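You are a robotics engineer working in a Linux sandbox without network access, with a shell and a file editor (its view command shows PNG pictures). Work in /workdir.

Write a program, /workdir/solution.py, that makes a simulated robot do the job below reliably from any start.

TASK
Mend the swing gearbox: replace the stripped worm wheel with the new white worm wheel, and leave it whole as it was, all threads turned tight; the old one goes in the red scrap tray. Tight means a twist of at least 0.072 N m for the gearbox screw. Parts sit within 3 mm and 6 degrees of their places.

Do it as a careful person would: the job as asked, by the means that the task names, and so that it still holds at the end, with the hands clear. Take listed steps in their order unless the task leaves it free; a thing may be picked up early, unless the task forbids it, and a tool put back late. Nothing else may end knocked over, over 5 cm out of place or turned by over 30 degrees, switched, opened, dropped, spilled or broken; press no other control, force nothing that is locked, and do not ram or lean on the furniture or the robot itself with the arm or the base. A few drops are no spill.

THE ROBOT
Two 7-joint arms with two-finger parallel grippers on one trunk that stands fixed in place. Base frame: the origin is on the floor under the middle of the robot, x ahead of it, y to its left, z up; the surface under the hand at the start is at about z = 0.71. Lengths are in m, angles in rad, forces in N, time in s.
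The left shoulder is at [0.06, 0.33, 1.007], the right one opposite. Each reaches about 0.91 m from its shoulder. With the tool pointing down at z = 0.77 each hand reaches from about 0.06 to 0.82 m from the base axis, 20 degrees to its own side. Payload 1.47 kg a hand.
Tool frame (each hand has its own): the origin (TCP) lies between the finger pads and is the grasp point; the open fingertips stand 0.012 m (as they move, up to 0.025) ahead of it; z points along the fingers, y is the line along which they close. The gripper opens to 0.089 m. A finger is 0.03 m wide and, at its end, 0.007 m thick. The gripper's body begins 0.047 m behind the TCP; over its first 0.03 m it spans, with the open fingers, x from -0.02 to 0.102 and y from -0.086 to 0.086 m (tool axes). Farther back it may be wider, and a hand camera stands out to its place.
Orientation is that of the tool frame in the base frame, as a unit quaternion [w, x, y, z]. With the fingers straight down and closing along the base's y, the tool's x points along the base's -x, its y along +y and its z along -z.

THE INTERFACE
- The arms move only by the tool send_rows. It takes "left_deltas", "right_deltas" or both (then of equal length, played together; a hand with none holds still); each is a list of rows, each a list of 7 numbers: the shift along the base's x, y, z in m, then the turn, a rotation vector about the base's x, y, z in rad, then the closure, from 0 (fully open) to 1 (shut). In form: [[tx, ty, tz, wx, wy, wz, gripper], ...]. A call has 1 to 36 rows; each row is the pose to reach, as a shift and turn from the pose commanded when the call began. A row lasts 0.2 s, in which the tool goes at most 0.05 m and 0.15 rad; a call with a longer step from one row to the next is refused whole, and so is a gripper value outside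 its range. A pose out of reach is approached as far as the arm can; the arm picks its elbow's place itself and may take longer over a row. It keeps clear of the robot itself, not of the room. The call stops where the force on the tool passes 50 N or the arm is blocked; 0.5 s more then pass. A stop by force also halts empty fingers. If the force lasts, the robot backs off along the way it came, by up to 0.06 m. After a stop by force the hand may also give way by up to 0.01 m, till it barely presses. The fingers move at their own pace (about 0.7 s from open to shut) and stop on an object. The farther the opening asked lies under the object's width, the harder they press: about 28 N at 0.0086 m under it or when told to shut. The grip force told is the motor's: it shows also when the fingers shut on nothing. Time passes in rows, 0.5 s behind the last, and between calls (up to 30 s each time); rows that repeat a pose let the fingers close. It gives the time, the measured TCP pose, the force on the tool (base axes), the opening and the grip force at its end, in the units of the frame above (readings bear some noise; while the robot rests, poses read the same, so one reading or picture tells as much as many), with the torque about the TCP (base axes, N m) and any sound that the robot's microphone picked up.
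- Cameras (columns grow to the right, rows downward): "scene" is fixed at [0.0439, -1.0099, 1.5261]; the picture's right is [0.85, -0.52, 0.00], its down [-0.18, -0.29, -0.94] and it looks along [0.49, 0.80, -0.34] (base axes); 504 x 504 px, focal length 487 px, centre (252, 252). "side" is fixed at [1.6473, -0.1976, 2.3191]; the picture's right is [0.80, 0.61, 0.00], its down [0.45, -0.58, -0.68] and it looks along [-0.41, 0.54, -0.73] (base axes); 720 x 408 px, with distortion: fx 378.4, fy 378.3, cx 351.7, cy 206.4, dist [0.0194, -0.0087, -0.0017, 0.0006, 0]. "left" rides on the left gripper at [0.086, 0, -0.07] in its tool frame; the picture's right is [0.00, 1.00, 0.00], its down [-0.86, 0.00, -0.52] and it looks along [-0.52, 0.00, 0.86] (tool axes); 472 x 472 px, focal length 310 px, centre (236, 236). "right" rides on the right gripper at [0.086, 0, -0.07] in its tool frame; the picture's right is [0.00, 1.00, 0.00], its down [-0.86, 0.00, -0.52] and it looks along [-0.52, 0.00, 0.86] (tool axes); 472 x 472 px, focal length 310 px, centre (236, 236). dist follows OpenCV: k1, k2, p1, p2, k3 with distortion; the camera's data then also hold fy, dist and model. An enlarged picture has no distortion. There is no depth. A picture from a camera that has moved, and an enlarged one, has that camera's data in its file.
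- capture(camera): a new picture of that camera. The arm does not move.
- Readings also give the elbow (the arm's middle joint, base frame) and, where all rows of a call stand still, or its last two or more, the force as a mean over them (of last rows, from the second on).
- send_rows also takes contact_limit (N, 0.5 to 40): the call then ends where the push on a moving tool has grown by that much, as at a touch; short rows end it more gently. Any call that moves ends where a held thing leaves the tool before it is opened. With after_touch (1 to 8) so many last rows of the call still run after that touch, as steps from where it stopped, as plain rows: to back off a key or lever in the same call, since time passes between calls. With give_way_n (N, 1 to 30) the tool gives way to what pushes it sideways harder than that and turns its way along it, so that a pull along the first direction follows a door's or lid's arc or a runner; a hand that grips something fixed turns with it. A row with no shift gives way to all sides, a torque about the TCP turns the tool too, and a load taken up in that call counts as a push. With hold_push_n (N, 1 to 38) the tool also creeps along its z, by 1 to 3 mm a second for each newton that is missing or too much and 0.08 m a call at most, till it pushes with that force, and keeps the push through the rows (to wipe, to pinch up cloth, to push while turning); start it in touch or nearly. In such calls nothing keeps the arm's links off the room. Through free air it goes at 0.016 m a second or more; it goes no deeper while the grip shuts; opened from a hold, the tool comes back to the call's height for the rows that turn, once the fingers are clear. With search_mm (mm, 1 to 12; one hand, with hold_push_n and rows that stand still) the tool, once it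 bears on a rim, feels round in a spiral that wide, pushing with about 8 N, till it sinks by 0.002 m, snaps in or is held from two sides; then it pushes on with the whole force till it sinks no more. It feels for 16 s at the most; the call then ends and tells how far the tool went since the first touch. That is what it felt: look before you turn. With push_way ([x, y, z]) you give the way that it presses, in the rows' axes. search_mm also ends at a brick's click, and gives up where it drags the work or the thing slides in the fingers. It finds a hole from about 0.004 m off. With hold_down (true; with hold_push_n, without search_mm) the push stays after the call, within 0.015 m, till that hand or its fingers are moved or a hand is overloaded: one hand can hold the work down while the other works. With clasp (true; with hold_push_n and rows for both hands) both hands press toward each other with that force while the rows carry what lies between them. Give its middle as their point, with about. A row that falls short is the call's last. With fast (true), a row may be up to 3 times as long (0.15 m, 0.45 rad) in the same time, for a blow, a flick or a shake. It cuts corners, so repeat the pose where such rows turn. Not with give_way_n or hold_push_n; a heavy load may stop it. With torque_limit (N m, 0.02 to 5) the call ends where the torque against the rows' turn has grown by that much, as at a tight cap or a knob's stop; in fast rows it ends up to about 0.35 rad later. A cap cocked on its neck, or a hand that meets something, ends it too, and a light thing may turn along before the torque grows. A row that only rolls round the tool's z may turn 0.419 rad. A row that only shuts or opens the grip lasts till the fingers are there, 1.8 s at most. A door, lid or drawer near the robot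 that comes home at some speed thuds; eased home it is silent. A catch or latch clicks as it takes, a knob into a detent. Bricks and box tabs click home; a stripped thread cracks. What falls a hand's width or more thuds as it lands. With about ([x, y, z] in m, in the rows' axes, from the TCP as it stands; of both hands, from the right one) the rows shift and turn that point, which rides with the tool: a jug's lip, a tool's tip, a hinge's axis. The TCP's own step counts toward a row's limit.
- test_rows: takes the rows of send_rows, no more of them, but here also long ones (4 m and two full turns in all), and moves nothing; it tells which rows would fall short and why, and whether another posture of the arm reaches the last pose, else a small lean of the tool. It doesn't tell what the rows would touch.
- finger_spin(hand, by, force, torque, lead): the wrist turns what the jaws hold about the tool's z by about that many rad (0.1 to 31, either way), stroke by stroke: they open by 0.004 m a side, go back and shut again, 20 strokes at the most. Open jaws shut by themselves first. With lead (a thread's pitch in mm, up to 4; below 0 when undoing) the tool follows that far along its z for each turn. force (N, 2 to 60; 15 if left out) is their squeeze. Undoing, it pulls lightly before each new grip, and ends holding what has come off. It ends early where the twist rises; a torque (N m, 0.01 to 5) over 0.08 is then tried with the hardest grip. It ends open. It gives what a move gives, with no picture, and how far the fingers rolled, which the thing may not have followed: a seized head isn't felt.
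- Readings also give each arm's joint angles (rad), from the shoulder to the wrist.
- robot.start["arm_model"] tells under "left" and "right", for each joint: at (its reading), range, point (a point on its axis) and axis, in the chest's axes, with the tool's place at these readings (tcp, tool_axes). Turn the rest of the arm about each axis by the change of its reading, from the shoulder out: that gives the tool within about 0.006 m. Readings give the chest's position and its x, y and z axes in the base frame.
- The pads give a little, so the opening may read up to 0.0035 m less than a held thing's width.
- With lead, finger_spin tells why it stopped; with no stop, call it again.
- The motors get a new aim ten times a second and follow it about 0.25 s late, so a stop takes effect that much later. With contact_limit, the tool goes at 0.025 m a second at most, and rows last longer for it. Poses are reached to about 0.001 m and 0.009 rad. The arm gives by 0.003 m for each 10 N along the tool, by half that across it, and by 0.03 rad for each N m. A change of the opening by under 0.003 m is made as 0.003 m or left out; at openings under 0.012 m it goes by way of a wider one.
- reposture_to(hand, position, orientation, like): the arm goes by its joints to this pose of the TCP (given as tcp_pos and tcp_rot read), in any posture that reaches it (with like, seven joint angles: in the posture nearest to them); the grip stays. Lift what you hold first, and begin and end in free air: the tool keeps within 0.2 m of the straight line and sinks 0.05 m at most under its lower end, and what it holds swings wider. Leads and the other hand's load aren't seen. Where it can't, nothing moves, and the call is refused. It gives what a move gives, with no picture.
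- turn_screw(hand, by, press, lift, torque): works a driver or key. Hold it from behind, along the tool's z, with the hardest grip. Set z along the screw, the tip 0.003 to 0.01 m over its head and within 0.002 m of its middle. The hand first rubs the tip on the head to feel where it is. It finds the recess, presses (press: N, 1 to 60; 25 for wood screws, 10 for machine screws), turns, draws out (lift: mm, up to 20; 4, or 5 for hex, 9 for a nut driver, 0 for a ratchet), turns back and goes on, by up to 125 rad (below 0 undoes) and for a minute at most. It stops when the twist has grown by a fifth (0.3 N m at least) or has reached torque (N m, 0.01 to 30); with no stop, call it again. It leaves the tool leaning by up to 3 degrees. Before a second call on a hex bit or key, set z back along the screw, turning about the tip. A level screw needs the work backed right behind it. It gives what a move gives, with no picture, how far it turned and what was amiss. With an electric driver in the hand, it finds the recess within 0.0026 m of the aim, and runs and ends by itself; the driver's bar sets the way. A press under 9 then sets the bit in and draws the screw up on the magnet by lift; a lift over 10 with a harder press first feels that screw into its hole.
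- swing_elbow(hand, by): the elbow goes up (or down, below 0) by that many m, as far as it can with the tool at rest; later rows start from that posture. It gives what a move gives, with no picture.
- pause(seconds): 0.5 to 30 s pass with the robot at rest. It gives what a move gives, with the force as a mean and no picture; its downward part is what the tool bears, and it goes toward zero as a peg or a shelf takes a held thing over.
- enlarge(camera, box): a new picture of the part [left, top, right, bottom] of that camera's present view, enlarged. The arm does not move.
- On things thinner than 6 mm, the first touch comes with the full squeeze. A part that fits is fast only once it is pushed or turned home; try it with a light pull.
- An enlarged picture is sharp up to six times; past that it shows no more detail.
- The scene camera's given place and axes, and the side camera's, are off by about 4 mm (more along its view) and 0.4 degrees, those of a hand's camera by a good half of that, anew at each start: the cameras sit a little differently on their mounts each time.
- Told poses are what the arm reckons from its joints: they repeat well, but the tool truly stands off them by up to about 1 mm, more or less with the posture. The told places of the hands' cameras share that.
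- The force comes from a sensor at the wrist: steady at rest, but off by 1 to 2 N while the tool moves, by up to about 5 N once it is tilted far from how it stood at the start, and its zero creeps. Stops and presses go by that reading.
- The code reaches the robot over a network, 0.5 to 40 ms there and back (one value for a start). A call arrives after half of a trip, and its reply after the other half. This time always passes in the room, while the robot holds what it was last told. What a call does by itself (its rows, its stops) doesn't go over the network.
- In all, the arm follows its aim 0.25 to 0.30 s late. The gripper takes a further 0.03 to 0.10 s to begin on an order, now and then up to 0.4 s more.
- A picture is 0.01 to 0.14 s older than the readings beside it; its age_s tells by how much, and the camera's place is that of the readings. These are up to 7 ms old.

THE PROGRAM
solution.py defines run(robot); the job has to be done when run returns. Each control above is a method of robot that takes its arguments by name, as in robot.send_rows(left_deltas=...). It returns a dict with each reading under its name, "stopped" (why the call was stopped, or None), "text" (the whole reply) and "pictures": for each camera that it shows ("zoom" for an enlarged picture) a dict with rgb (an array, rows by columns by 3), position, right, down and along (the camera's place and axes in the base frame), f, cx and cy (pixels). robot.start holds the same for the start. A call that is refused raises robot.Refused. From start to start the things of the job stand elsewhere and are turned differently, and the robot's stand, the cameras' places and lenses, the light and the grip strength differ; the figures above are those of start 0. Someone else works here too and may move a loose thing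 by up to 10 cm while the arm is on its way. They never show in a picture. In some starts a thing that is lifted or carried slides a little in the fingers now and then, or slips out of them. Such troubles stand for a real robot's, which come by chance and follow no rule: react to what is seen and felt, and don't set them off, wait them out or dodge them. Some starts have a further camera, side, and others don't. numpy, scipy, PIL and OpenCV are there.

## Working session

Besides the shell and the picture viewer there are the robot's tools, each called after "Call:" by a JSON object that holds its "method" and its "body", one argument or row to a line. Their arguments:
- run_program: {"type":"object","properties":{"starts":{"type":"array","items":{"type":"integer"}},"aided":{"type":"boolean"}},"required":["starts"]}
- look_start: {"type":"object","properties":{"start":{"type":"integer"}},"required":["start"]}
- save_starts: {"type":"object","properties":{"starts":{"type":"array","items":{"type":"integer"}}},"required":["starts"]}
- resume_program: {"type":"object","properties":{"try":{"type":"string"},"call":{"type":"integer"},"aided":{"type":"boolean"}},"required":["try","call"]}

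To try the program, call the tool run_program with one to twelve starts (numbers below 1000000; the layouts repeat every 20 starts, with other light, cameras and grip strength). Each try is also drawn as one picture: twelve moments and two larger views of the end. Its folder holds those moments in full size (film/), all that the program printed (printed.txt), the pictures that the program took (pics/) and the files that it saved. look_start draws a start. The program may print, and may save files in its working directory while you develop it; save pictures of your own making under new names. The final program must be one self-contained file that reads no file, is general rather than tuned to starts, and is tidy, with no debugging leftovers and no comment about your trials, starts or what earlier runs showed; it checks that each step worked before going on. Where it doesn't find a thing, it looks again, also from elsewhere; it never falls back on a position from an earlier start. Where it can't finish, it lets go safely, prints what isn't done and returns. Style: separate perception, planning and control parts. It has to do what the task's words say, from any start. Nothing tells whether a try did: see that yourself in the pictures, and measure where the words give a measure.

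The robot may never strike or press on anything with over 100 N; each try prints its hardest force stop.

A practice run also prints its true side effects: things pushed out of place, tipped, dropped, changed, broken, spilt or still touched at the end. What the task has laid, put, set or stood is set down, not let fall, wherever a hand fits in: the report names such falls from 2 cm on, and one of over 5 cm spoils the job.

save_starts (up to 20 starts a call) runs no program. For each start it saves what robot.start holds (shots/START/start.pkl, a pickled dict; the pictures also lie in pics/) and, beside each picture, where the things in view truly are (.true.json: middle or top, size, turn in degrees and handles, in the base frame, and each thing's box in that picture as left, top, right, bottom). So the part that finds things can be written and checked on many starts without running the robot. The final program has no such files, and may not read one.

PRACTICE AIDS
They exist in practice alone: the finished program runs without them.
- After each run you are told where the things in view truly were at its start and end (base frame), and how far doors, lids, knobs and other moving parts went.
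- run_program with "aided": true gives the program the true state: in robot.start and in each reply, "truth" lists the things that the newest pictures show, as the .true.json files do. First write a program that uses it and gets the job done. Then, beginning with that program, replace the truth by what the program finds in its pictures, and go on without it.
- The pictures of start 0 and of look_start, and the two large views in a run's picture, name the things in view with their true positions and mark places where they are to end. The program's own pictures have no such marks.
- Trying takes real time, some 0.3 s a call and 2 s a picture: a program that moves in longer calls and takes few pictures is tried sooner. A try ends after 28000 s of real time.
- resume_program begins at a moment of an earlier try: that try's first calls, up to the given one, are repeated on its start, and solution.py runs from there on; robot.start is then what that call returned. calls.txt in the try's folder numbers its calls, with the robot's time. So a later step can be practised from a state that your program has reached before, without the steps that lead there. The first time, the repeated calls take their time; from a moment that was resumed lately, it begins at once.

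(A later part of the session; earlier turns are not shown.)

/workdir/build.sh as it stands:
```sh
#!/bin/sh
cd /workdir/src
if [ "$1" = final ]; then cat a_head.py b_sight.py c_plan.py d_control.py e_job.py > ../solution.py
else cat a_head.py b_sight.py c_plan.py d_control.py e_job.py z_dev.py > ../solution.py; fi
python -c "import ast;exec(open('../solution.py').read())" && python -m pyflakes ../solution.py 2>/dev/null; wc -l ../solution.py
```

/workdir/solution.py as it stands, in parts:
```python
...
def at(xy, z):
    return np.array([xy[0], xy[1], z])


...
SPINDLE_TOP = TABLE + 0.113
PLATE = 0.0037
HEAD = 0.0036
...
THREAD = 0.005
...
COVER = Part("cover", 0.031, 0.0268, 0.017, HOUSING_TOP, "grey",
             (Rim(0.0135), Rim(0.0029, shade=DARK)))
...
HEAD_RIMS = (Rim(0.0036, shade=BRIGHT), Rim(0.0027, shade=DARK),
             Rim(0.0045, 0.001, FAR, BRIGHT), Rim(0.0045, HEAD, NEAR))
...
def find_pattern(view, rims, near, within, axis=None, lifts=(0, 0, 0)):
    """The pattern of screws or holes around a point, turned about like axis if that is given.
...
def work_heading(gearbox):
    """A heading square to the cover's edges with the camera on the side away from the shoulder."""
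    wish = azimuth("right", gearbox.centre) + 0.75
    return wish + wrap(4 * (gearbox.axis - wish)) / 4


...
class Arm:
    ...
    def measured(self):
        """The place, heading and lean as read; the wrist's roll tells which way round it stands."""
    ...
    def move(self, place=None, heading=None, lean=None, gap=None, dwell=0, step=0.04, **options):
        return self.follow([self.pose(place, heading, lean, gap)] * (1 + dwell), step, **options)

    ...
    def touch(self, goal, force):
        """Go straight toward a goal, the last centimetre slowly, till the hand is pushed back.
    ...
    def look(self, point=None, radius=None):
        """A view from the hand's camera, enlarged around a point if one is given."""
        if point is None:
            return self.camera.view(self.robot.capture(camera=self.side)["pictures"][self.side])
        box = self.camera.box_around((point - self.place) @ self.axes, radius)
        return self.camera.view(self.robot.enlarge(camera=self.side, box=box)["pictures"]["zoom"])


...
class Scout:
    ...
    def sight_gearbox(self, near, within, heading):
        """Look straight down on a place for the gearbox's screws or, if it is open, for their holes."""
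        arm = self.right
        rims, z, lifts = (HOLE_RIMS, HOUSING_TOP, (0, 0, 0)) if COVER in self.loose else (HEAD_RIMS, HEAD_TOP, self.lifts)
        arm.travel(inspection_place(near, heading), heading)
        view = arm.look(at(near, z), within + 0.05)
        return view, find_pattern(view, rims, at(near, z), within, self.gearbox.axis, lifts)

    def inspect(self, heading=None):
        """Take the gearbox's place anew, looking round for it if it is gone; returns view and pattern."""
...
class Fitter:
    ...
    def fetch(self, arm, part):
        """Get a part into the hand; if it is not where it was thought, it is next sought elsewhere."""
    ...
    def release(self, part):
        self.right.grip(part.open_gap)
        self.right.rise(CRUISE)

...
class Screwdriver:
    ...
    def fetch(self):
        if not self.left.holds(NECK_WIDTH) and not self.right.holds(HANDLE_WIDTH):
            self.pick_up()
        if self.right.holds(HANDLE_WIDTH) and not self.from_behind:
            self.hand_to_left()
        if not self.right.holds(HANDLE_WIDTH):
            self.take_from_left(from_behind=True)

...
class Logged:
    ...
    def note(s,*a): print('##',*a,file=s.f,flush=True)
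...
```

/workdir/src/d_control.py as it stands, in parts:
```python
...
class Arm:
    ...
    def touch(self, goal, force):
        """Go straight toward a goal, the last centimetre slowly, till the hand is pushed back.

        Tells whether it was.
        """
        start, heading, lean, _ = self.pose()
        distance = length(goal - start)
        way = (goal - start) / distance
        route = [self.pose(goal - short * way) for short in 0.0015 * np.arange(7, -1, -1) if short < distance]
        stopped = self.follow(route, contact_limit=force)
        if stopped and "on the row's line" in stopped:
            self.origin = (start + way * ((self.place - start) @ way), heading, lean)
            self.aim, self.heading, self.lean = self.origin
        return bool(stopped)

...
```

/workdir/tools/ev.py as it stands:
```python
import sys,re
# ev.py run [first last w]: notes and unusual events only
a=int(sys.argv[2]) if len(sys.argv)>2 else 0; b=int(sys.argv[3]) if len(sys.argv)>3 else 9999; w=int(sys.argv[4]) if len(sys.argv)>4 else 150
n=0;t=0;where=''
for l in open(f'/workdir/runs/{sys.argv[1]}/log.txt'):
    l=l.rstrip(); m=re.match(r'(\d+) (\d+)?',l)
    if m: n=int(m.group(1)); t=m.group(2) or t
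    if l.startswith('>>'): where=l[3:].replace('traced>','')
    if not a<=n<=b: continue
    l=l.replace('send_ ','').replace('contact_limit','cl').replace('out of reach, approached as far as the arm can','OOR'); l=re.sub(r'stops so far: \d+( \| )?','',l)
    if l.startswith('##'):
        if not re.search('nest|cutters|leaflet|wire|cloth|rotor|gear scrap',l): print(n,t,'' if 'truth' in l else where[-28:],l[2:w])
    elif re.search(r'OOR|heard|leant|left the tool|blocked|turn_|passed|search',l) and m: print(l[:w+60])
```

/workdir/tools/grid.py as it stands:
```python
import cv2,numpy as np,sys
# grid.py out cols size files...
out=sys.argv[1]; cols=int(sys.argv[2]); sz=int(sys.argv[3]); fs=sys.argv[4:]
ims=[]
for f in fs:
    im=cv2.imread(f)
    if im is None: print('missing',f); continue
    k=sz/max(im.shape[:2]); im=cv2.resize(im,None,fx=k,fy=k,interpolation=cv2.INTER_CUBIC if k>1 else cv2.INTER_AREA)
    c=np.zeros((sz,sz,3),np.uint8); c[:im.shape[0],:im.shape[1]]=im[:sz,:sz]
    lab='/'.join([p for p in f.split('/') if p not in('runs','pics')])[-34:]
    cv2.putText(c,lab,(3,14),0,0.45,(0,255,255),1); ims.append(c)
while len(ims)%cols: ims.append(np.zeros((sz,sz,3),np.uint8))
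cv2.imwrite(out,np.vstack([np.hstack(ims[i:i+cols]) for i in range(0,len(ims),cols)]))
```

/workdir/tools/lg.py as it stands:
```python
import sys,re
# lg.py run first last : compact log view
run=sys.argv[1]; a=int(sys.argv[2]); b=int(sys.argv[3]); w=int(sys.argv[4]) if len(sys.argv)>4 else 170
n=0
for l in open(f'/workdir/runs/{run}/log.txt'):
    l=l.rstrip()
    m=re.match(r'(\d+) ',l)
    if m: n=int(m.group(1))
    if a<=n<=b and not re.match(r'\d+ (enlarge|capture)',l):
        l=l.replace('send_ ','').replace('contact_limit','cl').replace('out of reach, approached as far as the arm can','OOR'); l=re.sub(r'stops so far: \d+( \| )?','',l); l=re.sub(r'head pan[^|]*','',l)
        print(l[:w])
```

```bash
cd /workdir; python tools/lg.py 023_start106 345 370 200 | grep -v "^>>"; python tools/ev.py 023_start117 85 155 200 | grep -v find_p; python tools/lg.py 023_start117 88 108 200| grep -v "^>>"; python tools/grid.py tmp/a.png 4 380 runs/023_start106/p36[0-9].png runs/023_start101/p40[45].png runs/023_start101/p397.png runs/023_start111/p020.png
```

```text
345 818 r 0.4666 -0.2069 0.7864 h-1.576 F 0.6 0.4 0.1 Tz -0.01 o 0.0518 J 0.3 0.0 1.87 n=3
346 821 r 0.4669 -0.2069 0.7467 h-1.576 F 0.5 0.4 -0.3 Tz 0.0 o 0.0518 J 0.3 0.0 1.86 n=8 cl=4
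347 823 r 0.4669 -0.2069 0.7468 h-1.576 F 0.4 0.3 -0.1 Tz 0.0 o 0.0331 J 0.3 0.0 1.86 n=3
348 824 r 0.4662 -0.2068 0.7855 h-1.576 F 0.4 0.4 -1.4 Tz -0.01 o 0.0331 J 0.3 0.0 1.86 n=4
349 826 r 0.4199 -0.2707 0.9501 h-1.576 F 0.9 0.3 -1.3 Tz -0.01 o 0.0331 J 0.3 -0.0 1.77 n=8
350 829 r 0.3999 -0.0929 1.069 h-1.537 F 0.5 -0.5 -0.7 Tz 0.08 o 0.0331 J 0.6 1.4 0.86 n=13
## truth blue screwdriver [0.401, -0.084, 0.985] -80.0 87
352 831 l 0.3993 -0.0199 1.0002 h1.571 F -0.1 -0.2 -0.2 Tz 0.03 o 0.0601 J -0.1 1.8 0.59 n=3
353 834 l 0.3996 -0.0726 1.0002 h-0.784 F -0.1 -0.3 -0.3 Tz 0.03 o 0.0601 J 0.0 2.0 0.56 n=9 cl=4
354 836 l 0.4 -0.0724 1.0002 h-0.784 F 1.7 0.7 -0.3 Tz -0.25 o 0.0277 J 0.0 2.0 0.56 n=3
355 837 r 0.3997 -0.0928 1.0686 h-1.587 F 0.4 -0.4 0.1 Tz 0.05 o 0.0551 J 0.7 1.4 0.86 n=3
356 840 r 0.4001 -0.0796 1.0599 h-1.572 F 0.7 0.6 -0.2 Tz -0.01 o 0.0551 J 0.5 0.0 2.18 n=13
357 842 r 0.3996 -0.0796 1.06 h-1.572 F -0.2 0.6 0.2 Tz -0.02 o 0.0335 J 0.5 0.0 2.18 n=3
358 843 l 0.4 -0.0725 0.9998 h0.000 F -0.3 -0.5 -0.4 Tz 0.05 o 0.0598 J 0.0 2.0 0.56 n=3
359 845 l 0.3996 0.1604 0.9999 h0.000 F 0.1 -0.9 -0.2 Tz 0.0 o 0.0598 J -0.3 1.4 0.59 n=6
361 849 r 0.501 -0.2856 0.9234 h1.948 F 0.7 0.2 -0.2 Tz -0.02 o 0.0335 J 0.5 -0.0 -1.83 n=17
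362 851 r 0.5016 -0.2855 0.8958 h1.948 F 0.8 0.5 0.0 Tz 0.0 o 0.0335 J 0.5 0.0 -1.85 n=8 cl=2 stopped in row 6 (right hand): touch
363 853 r 0.494 -0.2669 0.956 h1.948 F 0.9 0.4 -0.4 Tz -0.01 o 0.0335 J 0.6 -0.0 -1.77 n=3
## truth blue screwdriver [0.492, -0.263, 0.881] 118.0 86
## find_tip [238 217]
## measure_tip [ 0.0007 -0.00050.1783]
365 854 r 0.4941 -0.2666 1.0126 h1.948 F 0.5 0.3 -0.2 Tz -0.01 o 0.0335 J 0.5 -0.1 -1.76 n=2
366 855 r 0.472 -0.0776 1.0137 h1.955 F 1.0 0.2 -0.4 Tz 0.0 o 0.0335 J 0.7 0.0 -1.41 n=5
367 856 r 0.4719 -0.0779 0.9883 h1.958 F 0.9 0.4 -0.2 Tz -0.01 o 0.0335 J 0.7 0.0 -1.41 n=2
## truth blue screwdriver [0.47, -0.074, 0.913] 120.0 87
## find_head (([ 0.4689, -0.0745,0.7803]), 0.31866979598999023)
## TROUBLE a screw's head is not to be seen
87 108   truth cream pull knob [0.47, 0.187, 0.723] -73.0 0
87 108 remove>park>set_down[knob]  STEP 2 after call 87
89 112   truth brass clutch collar [0.41, -0.036, 0.795] -73.0 0
108 190 open_cover>undo>spin  spin ((0, 1, 11), ([4.8, 0. , 0. ]))
110 193   truth screws [0.372, -0.017, 0.773] 0 [0.39, -0.073, 0.778] 0 [0.449, -0.055, 0.773] 0
129 273 open_cover>undo>spin  spin ((1, 1, 11), ([4.8, 5. , 0. ]))
131 275   truth screws [0.371, -0.017, 0.773] 0 [0.389, -0.074, 0.778] 0 [0.448, -0.055, 0.778] 0
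150 356 open_cover>undo>spin  spin ((2, 1, 11), ([4.8, 5. , 0. ]))
153 364 r 0.3969 0.0347 0.9118 h1.019 F 0.8 -3.9 1.0 Tz -0.16 o 0.052 J -1.5 0.0 -0.19 n=20 stopped in row 11 (right hand): the force on the tool passed its limit at 58 N (the readings are from after the stop) (hand on the other arm); the commanded pose is now
153 364 pick_up>locate_driver>travel  TROUBLE the right arm stopped in row 11 (right hand): the force on the tool passed its limit at 58 N (the readings are from after the stop) (hand on the other arm); the commanded pose is now the me
88 112 r 0.4248 -0.0815 0.9149 h1.867 F 0.4 -0.1 0.1 Tz 0.0 o 0.0372 J 0.1 0.0 -1.29 n=15
## truth brass clutch collar [0.41, -0.036, 0.795] -73.0 0
## find_pattern [ 0.4099 -0.0347] -2.8394 sc [1.09 1.12 0.26] off [0.2 0.2 1. ]
90 116 r 0.3905 -0.0728 0.8186 h-1.585 F 0.5 -0.2 -0.1 Tz 0.01 o 0.0192 J 0.1 -0.1 2.31 n=13
91 118 r 0.3905 -0.0729 0.8015 h-1.585 F 0.5 -0.2 0.5 Tz 0.0 o 0.0192 J 0.0 -0.2 2.37 n=8 cl=3 stopped in row 8 (right hand): touch
92 119 r 0.3905 -0.0729 0.8015 h-1.585 F 0.6 0.0 0.4 Tz 0.01 o 0.0192 J 0.0 -0.2 2.37 n=1
93 122 r 0.3904 -0.0739 0.8017 h2.911 F -1.5 -1.6 1.1 Tz 0.01 o 0.0089 J -0.6 -0.7 -1.73 n=14
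94 129 r 0.3897 -0.0738 0.8025 h2.917 F -3.3 -1.0 1.8 Tz -0.01 o 0.0089 J -0.6 -0.7 -1.75 n=24
95 135 r 0.3892 -0.0739 0.8023 h2.913 F -3.0 -1.3 1.5 Tz 0.0 o 0.0089 J -0.6 -0.7 -1.76 n=24
96 141 r 0.3891 -0.0739 0.8023 h2.915 F -2.0 -0.6 0.6 Tz 0.01 o 0.0089 J -0.6 -0.7 -1.78 n=24
97 148 r 0.3896 -0.074 0.8018 h2.915 F -2.5 -0.3 -0.2 Tz 0.0 o 0.0092 J -0.6 -0.7 -1.78 n=24
98 154 r 0.3898 -0.074 0.8023 h2.911 F -2.1 -2.6 1.4 Tz 0.02 o 0.0089 J -0.6 -0.6 -1.78 n=24
99 160 r 0.3893 -0.0737 0.8023 h2.907 F -2.8 -1.3 1.6 Tz -0.01 o 0.0089 J -0.6 -0.6 -1.79 n=24
100 166 r 0.3895 -0.0737 0.8022 h2.915 F -3.2 -0.7 0.7 Tz 0.0 o 0.0089 J -0.6 -0.6 -1.81 n=24
101 172 r 0.3902 -0.0737 0.8025 h2.913 F -0.1 -0.9 0.1 Tz 0.0 o 0.0089 J -0.6 -0.6 -1.82 n=24
102 178 r 0.3908 -0.0738 0.8026 h2.915 F 0.1 -1.3 0.1 Tz 0.01 o 0.0089 J -0.6 -0.6 -1.84 n=24
103 185 r 0.3908 -0.074 0.8022 h2.911 F 0.9 -2.7 -0.1 Tz 0.01 o 0.0089 J -0.6 -0.6 -1.84 n=24
104 186 r 0.3905 -0.0733 0.8026 h2.911 F 0.8 -0.1 0.0 Tz 0.01 o 0.0187 J -0.6 -0.6 -1.84 n=3
105 187 r 0.3906 -0.0734 0.8189 h2.911 F 0.7 -0.3 -0.2 Tz 0.0 o 0.0187 J -0.6 -0.5 -1.89 n=1
106 188 r 0.3907 -0.0733 0.8189 h2.911 F 0.9 -0.4 0.2 Tz 0.0 o 0.0 J -0.6 -0.5 -1.89 n=3
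107 190 r 0.3912 -0.0734 0.8093 h2.911 F 0.7 -0.4 0.8 Tz 0.01 o 0.0 J -0.6 -0.5 -1.87 n=8 cl=2 stopped in row 5 (right hand): touch
108 190 r 0.3909 -0.0741 0.819 h2.911 F 0.7 -0.1 0.1 Tz 0.0 o 0.0 J -0.7 -0.5 -1.9 n=1
## spin ((0, 1, 11), ([4.8, 0. , 0. ]))
```

View /workdir/runs/023_start101/film.png

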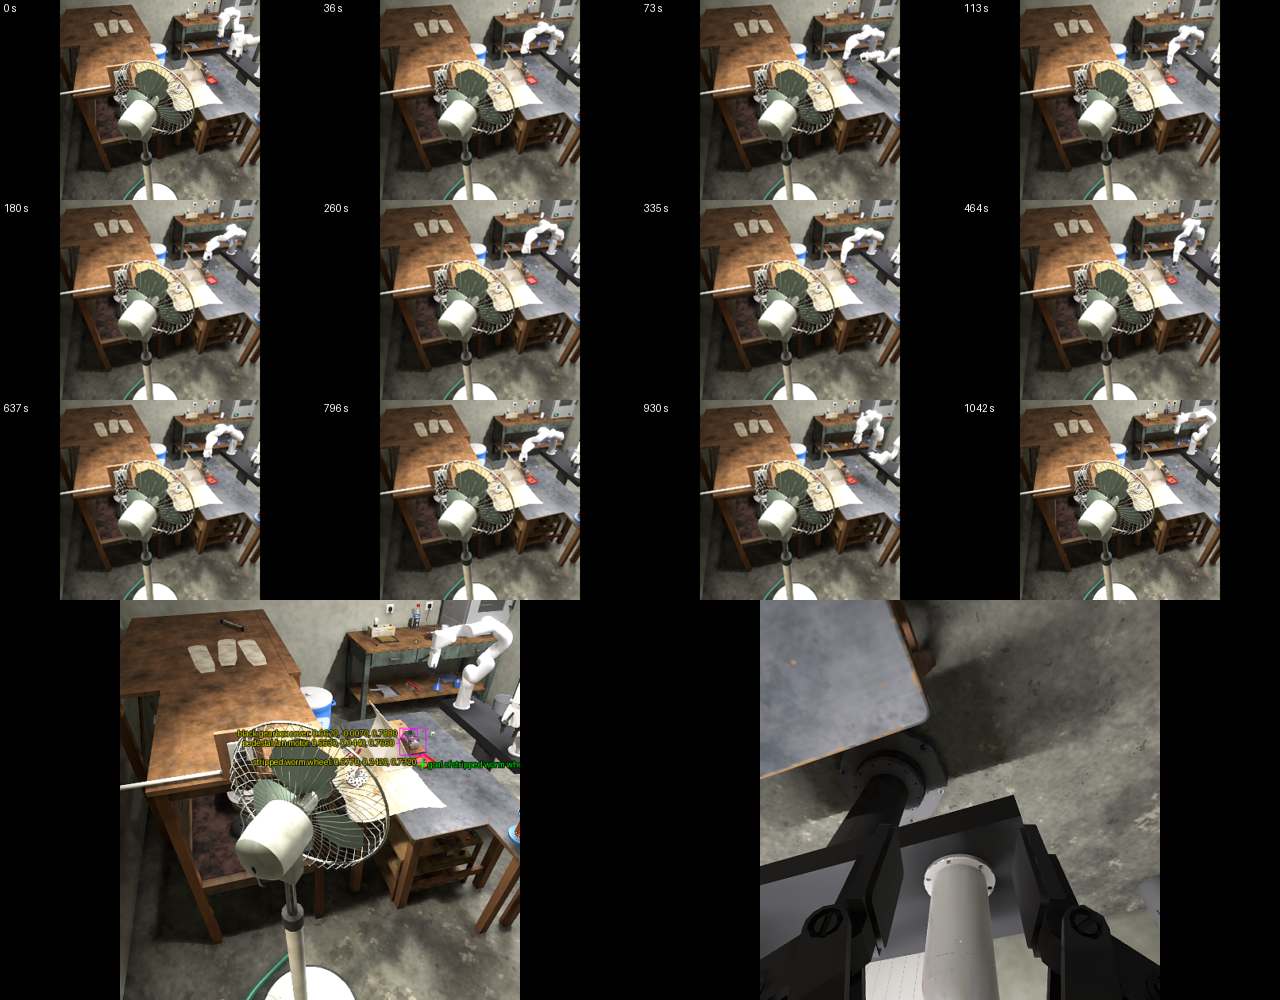

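View /workdir/tmp/a.png

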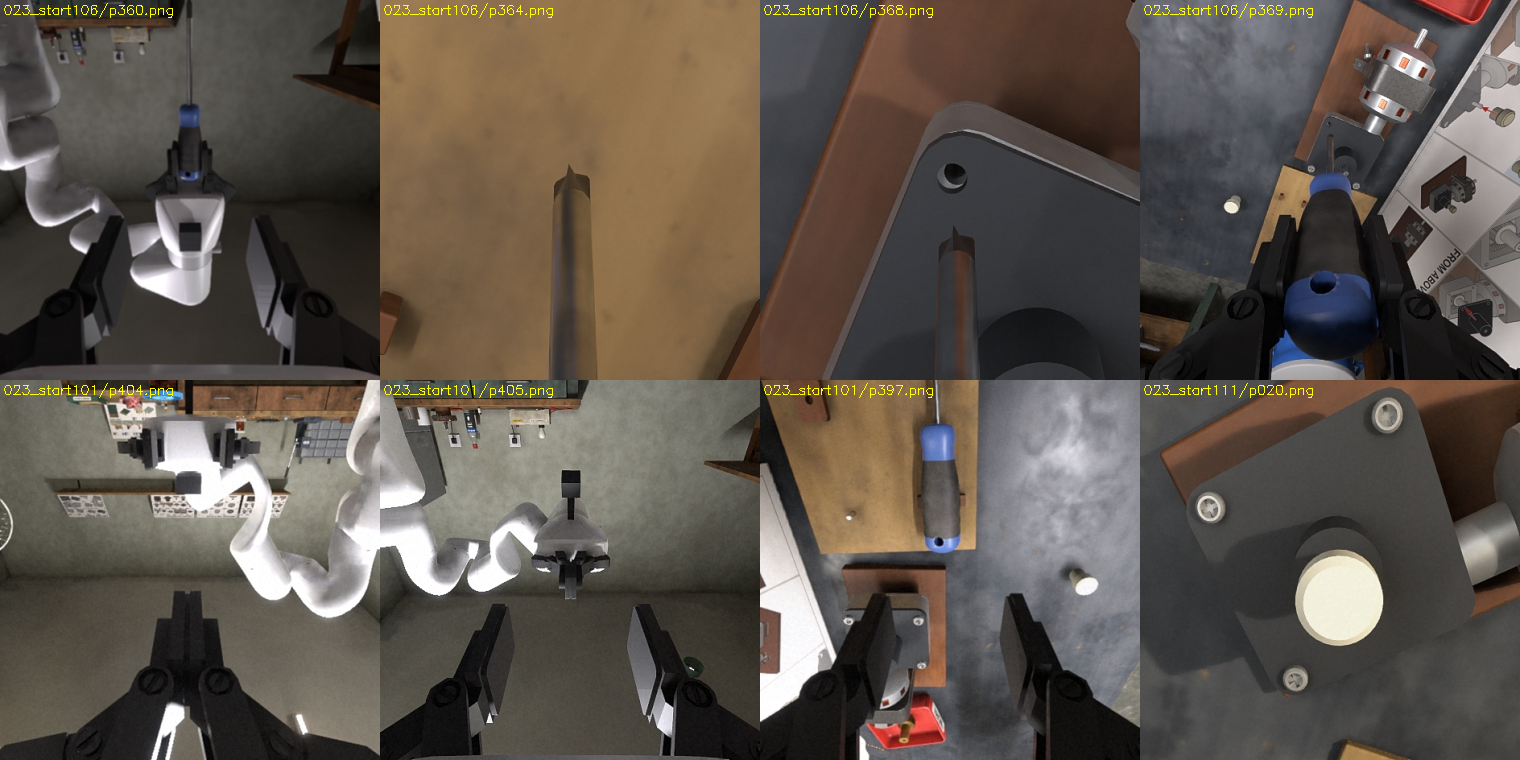

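```bash
cd /workdir; python tools/lg.py 023_start117 130 150 200| grep -v "^>>"; grep -h "## spin" runs/023_start10[168]/log.txt runs/023_start110/log.txt | tr -d ' ' | tr '\n' ' '; for s in 101 106 108 110; do echo; echo $s; sed -n '/STEP 9/,/STEP 10/p' runs/023_start$s/log.txt | grep -E "find_pattern|truth screws|mount_cover>follow|h[0-9.-]+ .*cl=6"; done
```

```text
130 275 r 0.4249 -0.0803 0.9144 h1.865 F 1.1 -0.6 0.0 Tz 0.01 o 0.0 J -1.9 -0.0 -1.24 n=8
## truth screws [0.371, -0.017, 0.773] 0 [0.389, -0.074, 0.778] 0 [0.448, -0.055, 0.778] 0
## find_pattern [ 0.4102 -0.035 ] -2.8437 sc [1.19 1.10.26] off [0.2 0.2 2.5]
132 279 r 0.4303 0.0036 0.8193 h-1.517 F 1.3 -0.9 -0.2 Tz 0.0 o 0.0187 J -1.9 0.3 2.06 n=14
133 282 r 0.4298 0.0036 0.8019 h-1.517 F 0.9 -0.4 0.5 Tz 0.01 o 0.0187 J -1.9 0.3 2.04 n=8 cl=3 stopped in row 8 (right hand): touch
134 283 r 0.4298 0.0035 0.802 h-1.517 F 0.8 -0.4 0.4 Tz 0.02 o 0.0187 J -1.9 0.3 2.04 n=1
135 286 r 0.4301 0.0032 0.8029 h2.985 F 1.3 -0.8 0.3 Tz 0.01 o 0.0 J -1.9 0.3 -2.44 n=14
136 292 r 0.43 0.0036 0.8032 h2.985 F 1.1 -0.5 0.7 Tz 0.0 o 0.0 J -1.9 0.3 -2.45 n=24
137 299 r 0.4297 0.0033 0.8032 h2.991 F 1.0 -0.6 0.0 Tz 0.01 o 0.0 J -1.9 0.3 -2.46 n=24
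138 305 r 0.4295 0.0039 0.803 h2.989 F 1.1 -0.6 0.1 Tz 0.01 o 0.0 J -1.9 0.3 -2.45 n=24
139 311 r 0.4294 0.0034 0.8025 h2.985 F 1.2 -0.2 0.4 Tz 0.01 o 0.0 J -1.9 0.3 -2.44 n=24
140 318 r 0.43 0.0034 0.8036 h2.987 F 1.3 -0.3 -0.3 Tz 0.0 o 0.0 J -1.9 0.3 -2.44 n=24
141 324 r 0.4297 0.0035 0.8031 h2.985 F 2.0 -0.2 -0.2 Tz 0.0 o 0.0 J -1.9 0.3 -2.44 n=24
142 330 r 0.4286 0.0035 0.8025 h2.989 F 1.3 -0.5 -0.1 Tz 0.01 o 0.0 J -1.9 0.3 -2.44 n=24
143 337 r 0.4303 0.0028 0.8031 h2.985 F 1.5 -0.7 0.2 Tz 0.01 o 0.0 J -1.9 0.3 -2.46 n=24
144 343 r 0.4301 0.0032 0.8033 h2.987 F 1.4 -0.6 0.6 Tz 0.0 o 0.0 J -1.9 0.3 -2.44 n=24
145 349 r 0.43 0.0033 0.8036 h2.987 F 1.2 -0.6 0.1 Tz 0.0 o 0.0 J -1.9 0.3 -2.44 n=24
146 351 r 0.4302 0.0032 0.8036 h2.985 F 1.4 -0.7 0.4 Tz 0.01 o 0.0187 J -1.9 0.3 -2.44 n=3
147 352 r 0.4298 0.0032 0.8194 h2.985 F 1.2 -0.5 0.2 Tz 0.0 o 0.0187 J -1.9 0.2 -2.42 n=1
148 353 r 0.43 0.0033 0.8194 h2.985 F 1.2 -0.7 0.4 Tz 0.0 o 0.0 J -1.9 0.3 -2.44 n=3
149 355 r 0.4292 0.0037 0.8023 h2.985 F 1.4 -0.6 0.5 Tz 0.01 o 0.0 J -1.9 0.3 -2.46 n=8 cl=2
150 356 r 0.4299 0.0031 0.819 h2.985 F 1.4 -0.5 0.4 Tz 0.01 o 0.0 J -1.9 0.3 -2.44 n=1
## spin ((2, 1, 11), ([4.8, 5. , 0. ]))
##spin((0,1,11),([4.6,0.,0.])) ##spin((1,1,11),([4.6,4.8,0.])) ##spin((2,1,11),([4.6,4.8,4.9])) ##spin((0,-1,8),([0.,5.,5.])) ##spin((1,-1,8),([0.,0.3,5.])) ##spin((2,-1,8),([0.,0.3,0.1])) ##spin((0,1,11),([4.7,0.,0.])) ##spin((1,1,11),([4.7,4.7,0.])) ##spin((2,1,11),([4.7,4.7,5.])) ##spin((0,-1,8),([3.8,5.,5.])) ##spin((0,-1,6),([0.,5.,5.])) ##spin((1,-1,8),([0.,0.4,5.])) ##spin((2,-1,8),([0.,0.4,0.3])) ##spin((0,1,11),([4.9,0.,0.])) ##spin((1,1,11),([4.9,4.8,0.])) ##spin((2,1,11),([4.9,4.8,4.8])) ##spin((0,-1,8),([0.1,5.,5.])) ##spin((1,-1,8),([0.1,0.2,5.])) ##spin((2,-1,8),([0.1,0.2,0.2])) ##spin((0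,1,11),([5.,0.,0.])) ##spin((1,1,11),([5.,4.8,0.])) ##spin((2,1,11),([5.,4.8,4.9])) ##spin((0,-1,8),([0.,5.,5.])) ##spin((1,-1,8),([0.,0.,5.])) ##spin((2,-1,8),([0.,0.,0.9])) 
101
## find_pattern [0.5148 0.0991] 1.5513 sc [1.11.11.02] off [0.0.1 0.1]
## truth screws [0.631, -0.084, 0.876] 0 [0.632, -0.024, 0.877] 0 [0.693, -0.085, 0.877] 0
## find_pattern [ 0.6628 -0.0059] 1.5585 sc [2.16 2.12.01] off [0. 0. 0.]
## truth screws [0.631, -0.035, 0.841] 0 [0.632, 0.025, 0.841] 0 [0.693, -0.036, 0.841] 0
## truth screws [0.629, -0.035, 0.779] 31 [0.632, 0.025, 0.778] 0 [0.693, -0.036, 0.778] 0
## find_pattern [ 0.6599 -0.0081] 1.4781 sc [1.16 0.82 0.25] off [0.1 0.2 2.7]
## truth screws [0.632, 0.025, 0.778] 0 [0.633, -0.033, 0.777] 29 [0.693, -0.036, 0.778] 0
## find_pattern [ 0.6625 -0.0056] 1.5503 sc [1.18 0.17 1.09] off [0.2 0.5 0.2]
## truth screws [0.631, -0.035, 0.778] 0 [0.632, 0.025, 0.778] 0 [0.693, -0.036, 0.778] 0
## find_pattern [ 0.6624 -0.0059] 1.5564 sc [1.21.19 1.1 ] off [0.1 0.0.1]

106
## find_pattern [ 0.3475 -0.1656] 1.5216 sc [1.13 1.16 0.96] off [0.0.1 0. ]
## truth screws [0.468, -0.185, 0.875] 0 [0.471, -0.125, 0.875] 0 [0.53, -0.188, 0.876] 0
## find_pattern [ 0.5016 -0.1076] 1.5534 sc [2.14 2.13 2.1 ] off [0.2 0.1 0. ]
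## truth screws [0.468, -0.137, 0.841] 0 [0.471, -0.077, 0.841] 0 [0.531, -0.139, 0.841] 0
## truth screws [0.472, -0.137, 0.779] 30 [0.476, -0.077, 0.781] 66 [0.534, -0.138, 0.779] 30
## find_pattern [ 0.5069 -0.1075] 1.5528 sc [0.29 0.86 0.75] off [3.8 0.1 0.2]
## truth screws [0.472, -0.137, 0.779] 32 [0.475, -0.076, 0.781] 66 [0.534, -0.138, 0.779] 32
## find_pattern [ 0.5063 -0.1071] 1.5572 sc [0.29 0.83 0.71] off [4.1 0.1 0.2]
## truth screws [0.468, -0.137, 0.779] 29 [0.476, -0.076, 0.781] 67 [0.532, -0.139, 0.778] 0
## find_pattern [ 0.5035 -0.1057] 1.4983 sc [0.38 0.34 1.09] off [3.1 1.3 0.1]

108
## find_pattern [ 0.3375 -0.1687] 2.4047 sc [1.12 1.11 1.15] off [0.3 0.3 0.4]
## truth screws [0.425, -0.119, 0.876] 0 [0.469, -0.16, 0.876] 0 [0.511, -0.113, 0.876] 0
## find_pattern [ 0.4994 -0.0806] 2.4111 sc [2.18 1.96 2.12] off [0.1 0.1 0.1]
## truth screws [0.456, -0.083, 0.778] 0 [0.501, -0.124, 0.778] 0 [0.543, -0.077, 0.778] 0
## find_pattern [ 0.4995 -0.0804] 2.4117 sc [1.07 1.24 1.25] off [0.1 0.2 0.1]

110
## find_pattern [ 0.3287 -0.119 ] 1.5142 sc [1.07 1.06 0.94] off [0.4 0.2 0.3]
## truth screws [0.435, -0.133, 0.876] 0 [0.438, -0.073, 0.877] 0 [0.497, -0.137, 0.876] 0
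## find_pattern [ 0.4701 -0.0565] 1.5319 sc [2.18 2.03 1.94] off [0.1 0.0.1]
## truth screws [0.437, -0.086, 0.841] 0 [0.44, -0.026, 0.841] 0 [0.499, -0.089, 0.841] 0
## truth screws [0.439, -0.086, 0.778] 0 [0.441, -0.026, 0.778] 0 [0.5, -0.086, 0.779] 33
## find_pattern [ 0.4698 -0.0556] 1.5469 sc [0.95 1.12 0.82] off [0.7 0.3 2.7]
## truth screws [0.438, -0.086, 0.778] 0 [0.441, -0.026, 0.778] 0 [0.498, -0.086, 0.779] 49
## find_pattern [ 0.4702 -0.0562] 1.5336 sc [1.05 1.07 0.26] off [0.1 0.1 4. ]
## find_pattern [ 0.4698 -0.0564] 1.5290 sc [0.95 1.12 0.14] off [0.1 0.1 2.4]
```

```bash
cd /workdir; for s in 106 110; do echo; echo $s; sed -n '/spin ((2, 1, 11/,/STEP 3/p;/STEP 9/,/STEP 10/p' runs/023_start$s/log.txt | grep -E "^[0-9]+ [0-9]+ send|find_pattern|truth screws|truth black|find_part" | sed 's/send_ //;s/ J [-0-9. ]*n=/ n=/;s/contact_limit/cl/' | cut -c1-130 | head -46; done
```

```text
106
113 324 r 0.5009 -0.1547 0.9149 h1.551 F 0.0 0.2 -0.5 Tz 0.0 o 0.0 n=8 
## truth screws [0.47, -0.137, 0.778] 0 [0.472, -0.077, 0.778] 0 [0.533, -0.139, 0.778] 0
## find_pattern [ 0.5024 -0.1084] 1.5472 sc [1.13 1.29 1.26] off [0.1 0.2 0.1]
115 327 r 0.5022 -0.1073 0.8828 h1.551 F -0.2 0.3 -0.1 Tz -0.01 o 0.0425 n=4 
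116 328 r 0.5027 -0.1087 0.8403 h1.548 F 0.0 0.3 -0.2 Tz -0.01 o 0.0425 n=2 
117 330 r 0.5024 -0.1088 0.8122 h1.548 F 0.0 0.4 -0.3 Tz 0.0 o 0.0425 n=8 cl=4 
118 332 r 0.5024 -0.1088 0.8122 h1.548 F 0.0 0.4 -0.2 Tz 0.0 o 0.0266 n=3 
119 334 r 0.5022 -0.1088 0.8238 h1.548 F -0.2 0.0 -0.7 Tz 0.0 o 0.0266 n=8 cl=15 
120 336 r 0.5024 -0.109 0.8794 h1.548 F 0.0 0.2 -0.6 Tz -0.02 o 0.0266 n=5 
121 338 r 0.3476 -0.1673 0.7936 h1.540 F 0.4 0.4 -0.5 Tz -0.01 o 0.0266 n=9 
122 341 r 0.3473 -0.1671 0.7491 h1.541 F 0.2 0.1 -0.7 Tz -0.01 o 0.0266 n=8 cl=3 stopped in row 6 (right hand): touch
123 342 r 0.3473 -0.1671 0.7491 h1.541 F 0.1 0.1 -0.2 Tz -0.01 o 0.0428 n=3 
124 344 r 0.3468 -0.1663 0.8219 h1.545 F 0.3 0.4 -0.2 Tz 0.0 o 0.0428 n=2 
## truth black gearbox cover [0.347, -0.166, 0.725] -93.0 0
## truth screws [0.315, -0.194, 0.718] 0 [0.318, -0.134, 0.718] 0 [0.377, -0.198, 0.718] 0
## find_part [(([ 0.3478, -0.166 ,0.741 ]), 1.9394209384918213)]
220 491 r 0.3477 -0.1662 0.8208 h1.540 F 0.5 0.4 -0.4 Tz 0.0 o 0.0428 n=9 
## find_part [(([ 0.3478, -0.1656,0.741 ]), 1.949737310409546)]
## find_pattern [ 0.3475 -0.1656] 1.5216 sc [1.13 1.16 0.96] off [0.0.1 0. ]
223 493 r 0.3483 -0.1657 0.7772 h1.540 F 0.4 0.3 -0.6 Tz -0.01 o 0.0428 n=2 
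224 495 r 0.348 -0.1653 0.7491 h1.543 F 0.3 0.2 -0.4 Tz -0.01 o 0.0428 n=8 cl=4 
225 497 r 0.348 -0.1654 0.7491 h1.543 F 0.4 0.1 -0.4 Tz -0.01 o 0.0266 n=3 
226 498 r 0.3478 -0.1654 0.7745 h1.543 F 0.3 0.4 -0.8 Tz -0.01 o 0.0266 n=3 
227 500 r 0.5011 -0.1557 0.9147 h1.551 F 0.1 0.3 -0.9 Tz -0.02 o 0.0266 n=9 
## truth black gearbox cover [0.501, -0.156, 0.891] -93.0 0
## truth screws [0.468, -0.185, 0.875] 0 [0.471, -0.125, 0.875] 0 [0.53, -0.188, 0.876] 0
## find_pattern [ 0.5016 -0.1076] 1.5534 sc [2.14 2.13 2.1 ] off [0.2 0.1 0. ]
229 502 r 0.5011 -0.1068 0.8798 h1.559 F 0.2 0.3 -0.8 Tz 0.0 o 0.0266 n=2 
## truth black gearbox cover [0.501, -0.107, 0.856] -92.0 0
## truth screws [0.468, -0.137, 0.841] 0 [0.471, -0.077, 0.841] 0 [0.531, -0.139, 0.841] 0
## find_part [(([ 0.5011, -0.1065,0.872 ]), 1.5539219379425049)]
231 503 r 0.5018 -0.1078 0.8656 h1.557 F 0.3 0.5 -0.7 Tz -0.01 o 0.0266 n=1 
232 505 r 0.5018 -0.1079 0.8562 h1.557 F 0.2 0.2 -0.8 Tz 0.0 o 0.0266 n=7 cl=6 
233 508 r 0.5023 -0.1073 0.8132 h1.557 F 0.2 0.3 0.2 Tz -0.01 o 0.0266 n=8 cl=6 stopped in row 8 (right hand): touch
234 510 r 0.5023 -0.1073 0.8132 h1.557 F 0.3 0.4 -0.4 Tz -0.01 o 0.0428 n=3 
235 511 r 0.5016 -0.1073 0.9102 h1.557 F 0.3 0.4 -0.3 Tz -0.02 o 0.0428 n=3 
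236 512 r 0.5003 -0.1556 0.9147 h1.555 F 0.3 0.6 -0.2 Tz -0.01 o 0.0428 n=4 
## truth black gearbox cover [0.502, -0.108, 0.789] -91.0 1
## truth screws [0.472, -0.137, 0.779] 30 [0.476, -0.077, 0.781] 66 [0.534, -0.138, 0.779] 30
## find_pattern [ 0.5069 -0.1075] 1.5528 sc [0.29 0.86 0.75] off [3.8 0.1 0.2]
238 514 r 0.5021 -0.107 0.8835 h1.550 F 0.3 0.2 0.1 Tz -0.01 o 0.0428 n=4 
239 515 r 0.5014 -0.1078 0.8406 h1.550 F 0.3 0.3 -0.1 Tz -0.01 o 0.0428 n=2 
240 517 r 0.5014 -0.1077 0.8113 h1.550 F 0.4 0.4 -0.3 Tz -0.01 o 0.0428 n=8 cl=4 
241 519 r 0.5014 -0.1077 0.8114 h1.554 F 0.4 0.4 -0.1 Tz 0.0 o 0.0266 n=3 
242 521 r 0.5016 -0.1079 0.8159 h1.554 F 0.3 0.5 -0.6 Tz -0.01 o 0.0266 n=10 
243 523 r 0.5017 -0.1075 0.8116 h1.554 F 0.2 0.4 -0.1 Tz 0.0 o 0.0266 n=5 cl=4 stopped in row 5 (right hand): touch

110
112 332 r 0.4696 -0.1038 0.9155 h1.531 F 0.3 0.2 0.1 Tz 0.01 o 0.0 n=8 
## truth screws [0.439, -0.085, 0.778] 0 [0.441, -0.025, 0.778] 0 [0.5, -0.087, 0.778] 0
## find_pattern [ 0.4698 -0.0562] 1.5299 sc [0.99 1.08 1.08] off [0.2 0.2 0.2]
114 334 r 0.4695 -0.0558 0.8827 h1.534 F 0.3 0.2 0.5 Tz 0.01 o 0.0424 n=4 
115 335 r 0.4694 -0.0558 0.8405 h1.534 F 0.5 0.0 0.1 Tz 0.0 o 0.0424 n=2 
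116 338 r 0.4704 -0.0561 0.8122 h1.528 F 0.3 -0.1 0.2 Tz 0.0 o 0.042 n=8 cl=4 
117 339 r 0.4703 -0.0561 0.8122 h1.528 F 0.4 -0.2 0.6 Tz 0.01 o 0.0268 n=3 
118 342 r 0.4698 -0.0561 0.8235 h1.528 F 0.4 -0.3 -0.1 Tz 0.01 o 0.0268 n=8 cl=15 
119 343 r 0.4699 -0.0564 0.8795 h1.528 F 0.5 -0.1 -0.2 Tz 0.01 o 0.0268 n=5 
120 345 r 0.3285 -0.1191 0.794 h1.526 F 0.4 0.1 -0.1 Tz 0.01 o 0.0268 n=8 
121 349 r 0.3295 -0.1187 0.7491 h1.528 F 0.3 -0.1 0.8 Tz 0.01 o 0.0268 n=8 cl=3 stopped in row 7 (right hand): touch
122 350 r 0.3295 -0.1187 0.7491 h1.528 F 0.1 0.1 0.1 Tz 0.01 o 0.0428 n=3 
123 351 r 0.3288 -0.119 0.8209 h1.534 F 0.0 0.4 -0.2 Tz 0.0 o 0.0428 n=2 
## truth black gearbox cover [0.33, -0.119, 0.725] -94.0 0
## truth screws [0.297, -0.148, 0.718] 0 [0.3, -0.088, 0.718] 0 [0.359, -0.151, 0.718] 0
## find_part [(([ 0.3292, -0.1185,0.741 ]), 1.7771391868591309)]
249 544 r 0.329 -0.1183 0.8216 h1.531 F 0.4 0.3 0.2 Tz -0.01 o 0.0428 n=8 
## find_part [(([ 0.329 , -0.1183,0.741 ]), 1.788381814956665)]
## find_pattern [ 0.3287 -0.119 ] 1.5142 sc [1.07 1.06 0.94] off [0.4 0.2 0.3]
252 546 r 0.3298 -0.1182 0.7779 h1.531 F 0.4 0.3 0.3 Tz 0.0 o 0.0428 n=2 
253 548 r 0.3296 -0.1181 0.7488 h1.531 F 0.7 0.3 0.3 Tz 0.0 o 0.0428 n=8 cl=4 
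254 550 r 0.3296 -0.1181 0.7488 h1.531 F 0.5 0.2 0.8 Tz -0.02 o 0.0268 n=3 
255 551 r 0.3292 -0.1187 0.7738 h1.531 F 0.6 0.3 -0.1 Tz -0.01 o 0.0268 n=3 
256 554 r 0.4673 -0.1038 0.9152 h1.526 F 0.6 0.5 0.0 Tz 0.0 o 0.0268 n=9 
## truth black gearbox cover [0.468, -0.105, 0.892] -94.0 0
## truth screws [0.435, -0.133, 0.876] 0 [0.438, -0.073, 0.877] 0 [0.497, -0.137, 0.876] 0
## find_pattern [ 0.4701 -0.0565] 1.5319 sc [2.18 2.03 1.94] off [0.1 0.0.1]
258 556 r 0.469 -0.056 0.8793 h1.531 F 0.5 0.3 -0.2 Tz 0.0 o 0.0268 n=2 
## truth black gearbox cover [0.47, -0.057, 0.856] -94.0 0
## truth screws [0.437, -0.086, 0.841] 0 [0.44, -0.026, 0.841] 0 [0.499, -0.089, 0.841] 0
## find_part [(([ 0.4692, -0.0562,0.8715]), 1.5471246242523193)]
260 556 r 0.4696 -0.0568 0.8657 h1.528 F 0.7 0.7 0.2 Tz -0.01 o 0.0268 n=1 
261 558 r 0.4699 -0.0561 0.8563 h1.531 F 0.5 0.6 -0.1 Tz 0.0 o 0.0268 n=7 cl=6 
262 562 r 0.4704 -0.0564 0.812 h1.531 F 0.7 0.7 0.5 Tz -0.01 o 0.0268 n=8 cl=6 stopped in row 8 (right hand): touch
263 563 r 0.4704 -0.0564 0.812 h1.531 F 0.5 0.4 0.2 Tz -0.01 o 0.0428 n=3 
264 565 r 0.4703 -0.057 0.9096 h1.531 F 0.6 0.5 0.0 Tz -0.01 o 0.0428 n=3 
265 566 r 0.4685 -0.1042 0.9152 h1.531 F 0.6 0.5 0.2 Tz 0.0 o 0.0428 n=4 
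## truth black gearbox cover [0.471, -0.057, 0.788] -94.0 0
## truth screws [0.439, -0.086, 0.778] 0 [0.441, -0.026, 0.778] 0 [0.5, -0.086, 0.779] 33
## find_pattern [ 0.4698 -0.0556] 1.5469 sc [0.95 1.12 0.82] off [0.7 0.3 2.7]
267 568 r 0.4705 -0.0562 0.8827 h1.531 F 0.5 0.4 0.4 Tz 0.0 o 0.0428 n=4 
268 569 r 0.4703 -0.0562 0.8404 h1.531 F 0.4 0.9 0.1 Tz 0.0 o 0.0428 n=2 
269 572 r 0.4702 -0.0568 0.8111 h1.531 F 0.7 0.1 0.5 Tz 0.0 o 0.0428 n=8 cl=4 
270 573 r 0.47 -0.0568 0.8122 h1.531 F 0.7 0.4 1.7 Tz 0.0 o 0.0268 n=3 
271 576 r 0.4699 -0.0571 0.8166 h1.537 F 0.6 0.7 -0.1 Tz 0.0 o 0.0268 n=10 
272 577 r 0.4704 -0.0568 0.8119 h1.537 F 0.4 0.5 1.1 Tz 0.0 o 0.0268 n=5 cl=4 stopped in row 5 (right hand): touch
```

```bash
cd /workdir; grep -h "STEP 9\|STEP 11" runs/023_start1{01,06,08,10}/log.txt; grep -n "^219 \|^220 " runs/023_start106/calls.txt | cut -c1-150; tail -2 runs/023_start106/calls.txt | cut -c1-100
cat > tools/dev.sh <<'E'
#!/bin/sh
# dev.sh run step [stop] [experiment file]: build solution.py for a resume
cd /workdir; ./build.sh >/dev/null
{ echo "RESUME=('$1',$2)"; [ -n "$3" ] && echo "STOP_AFTER=$3"; [ -n "$4" ] && cat $4; } >> solution.py
python -m pyflakes solution.py | grep -v redefinition; grep "STEP $2 " runs/$1/log.txt
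E
chmod +x tools/dev.sh
cat > tmp/x1.py <<'E'
def experiment(job,robot):
    f,arm,scout=job.fitter,job.right,job.scout
    f.fetch(arm,COVER)
    def see(tag):
        heads=arm.place+(COVER.hang-PLATE-HEAD)*arm.axes[:,2]
        v=arm.look(heads,0.06)
        p=find_pattern(v,HEAD_RIMS,heads,0.004,scout.gearbox.axis)
        robot.note(tag,p.places-arm.place[:2],p.axis-arm.measured()[1])
    see('lifted'); arm.look()
    g=scout.inspect()[1]
    arm.move(at(g.centre,COVER.clear),g.axis+0.016); see('hover')
    arm.move(at(g.centre,SPINDLE_TOP+0.004+COVER.hang))
    seat=COVER.seat+COVER.hang
    arm.touch(at(g.centre,seat+0.0095),6); see('above')
    arm.touch(at(g.centre,seat+0.0045),6); see('dipped')
    arm.touch(at(g.centre,seat-0.003),6); see('seated')
    f.release(COVER); scout.lifts=[THREAD]*3; del scout.loose[COVER]
    scout.sight_gearbox(g.centre,0.004,work_heading(g))
    return True
E
tools/dev.sh 023_start106 9 "" tmp/x1.py
```

```text
## STEP 9 after call 296
## STEP 11 after call 388
## STEP 9 after call 219
## STEP 11 after call 335
## STEP 9 after call 219
## STEP 11 after call 291
## STEP 9 after call 248
## STEP 11 after call 348
219:219 488.8 s send_rows
220:220 491.3 s send_rows
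574 1196.1 s send_rows
575 1198.6 s reposture_to
## STEP 9 after call 219
python3.13: No module named pyflakes
```

Call:
{"method": "resume_program", "body": {
  "try": "023_start106",
  "call": 219,
  "aided": true
}}

```text
start 106: the program ran to its end; ended at 514 s after 24 calls; force stops 0; side effects: none; picture: runs/024_start106/film.png
truly, at the start (base frame, m): pedestal fan motor middle [0.503, -0.058, 0.766], turned -91.0 degrees; white worm wheel middle [0.524, -0.291, 0.736], turned 8.0 degrees; black gearbox cover middle [0.502, -0.108, 0.788], turned -91.0 degrees; gearbox screw middle [0.472, -0.077, 0.773], turned -91.0 degrees; gearbox screw middle [0.47, -0.137, 0.773], turned -91.0 degrees; gearbox screw middle [0.532, -0.138, 0.773], turned -91.0 degrees; cream pull knob middle [0.502, -0.108, 0.823], turned -91.0 degrees; gear scrap top [0.525, 0.121, 0.714], turned -87.0 degrees; red scrap tray middle [0.525, 0.121, 0.722], turned -87.0 degrees; gearbox leaflet middle [0.706, -0.048, 0.844], turned -90.0 degrees; blue screwdriver middle [0.467, -0.29, 0.733], turned -90.0 degrees; gear board middle [0.515, -0.29, 0.721], turned -90.0 degrees; copper wire middle [0.63, 0.383, 0.718]
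truly, at the end (base frame, m): pedestal fan motor middle [0.503, -0.058, 0.766], turned -91.0 degrees; white worm wheel middle [0.502, -0.108, 0.772], turned -47.0 degrees; brass clutch collar middle [0.502, -0.108, 0.795], turned -91.0 degrees; black gearbox cover middle [0.502, -0.108, 0.788], turned -92.0 degrees; gearbox screw middle [0.471, -0.078, 0.778], turned -139.0 degrees; gearbox screw middle [0.47, -0.138, 0.778], turned -126.0 degrees; gearbox screw middle [0.532, -0.139, 0.778], turned -151.0 degrees; cream pull knob middle [0.38, -0.272, 0.723], turned -91.0 degrees; gear scrap top [0.525, 0.121, 0.714], turned -87.0 degrees; blue screwdriver middle [0.467, -0.29, 0.733], turned -90.0 degrees; gear board middle [0.515, -0.29, 0.721], turned -90.0 degrees; gearbox leaflet middle [0.706, -0.048, 0.844], turned -90.0 degrees; red scrap tray middle [0.525, 0.121, 0.722], turned -87.0 degrees; copper wire middle [0.63, 0.383, 0.718]; wire spool middle [0.35, 0.844, 0.785], turned -90.0 degrees
truly, parts that move: red side cutters handle turns from 0 (shut) to 38 (open) degrees: -0 at the start, -0 to -0 on the way, -0 at the end
calls 243 cpu 4
```

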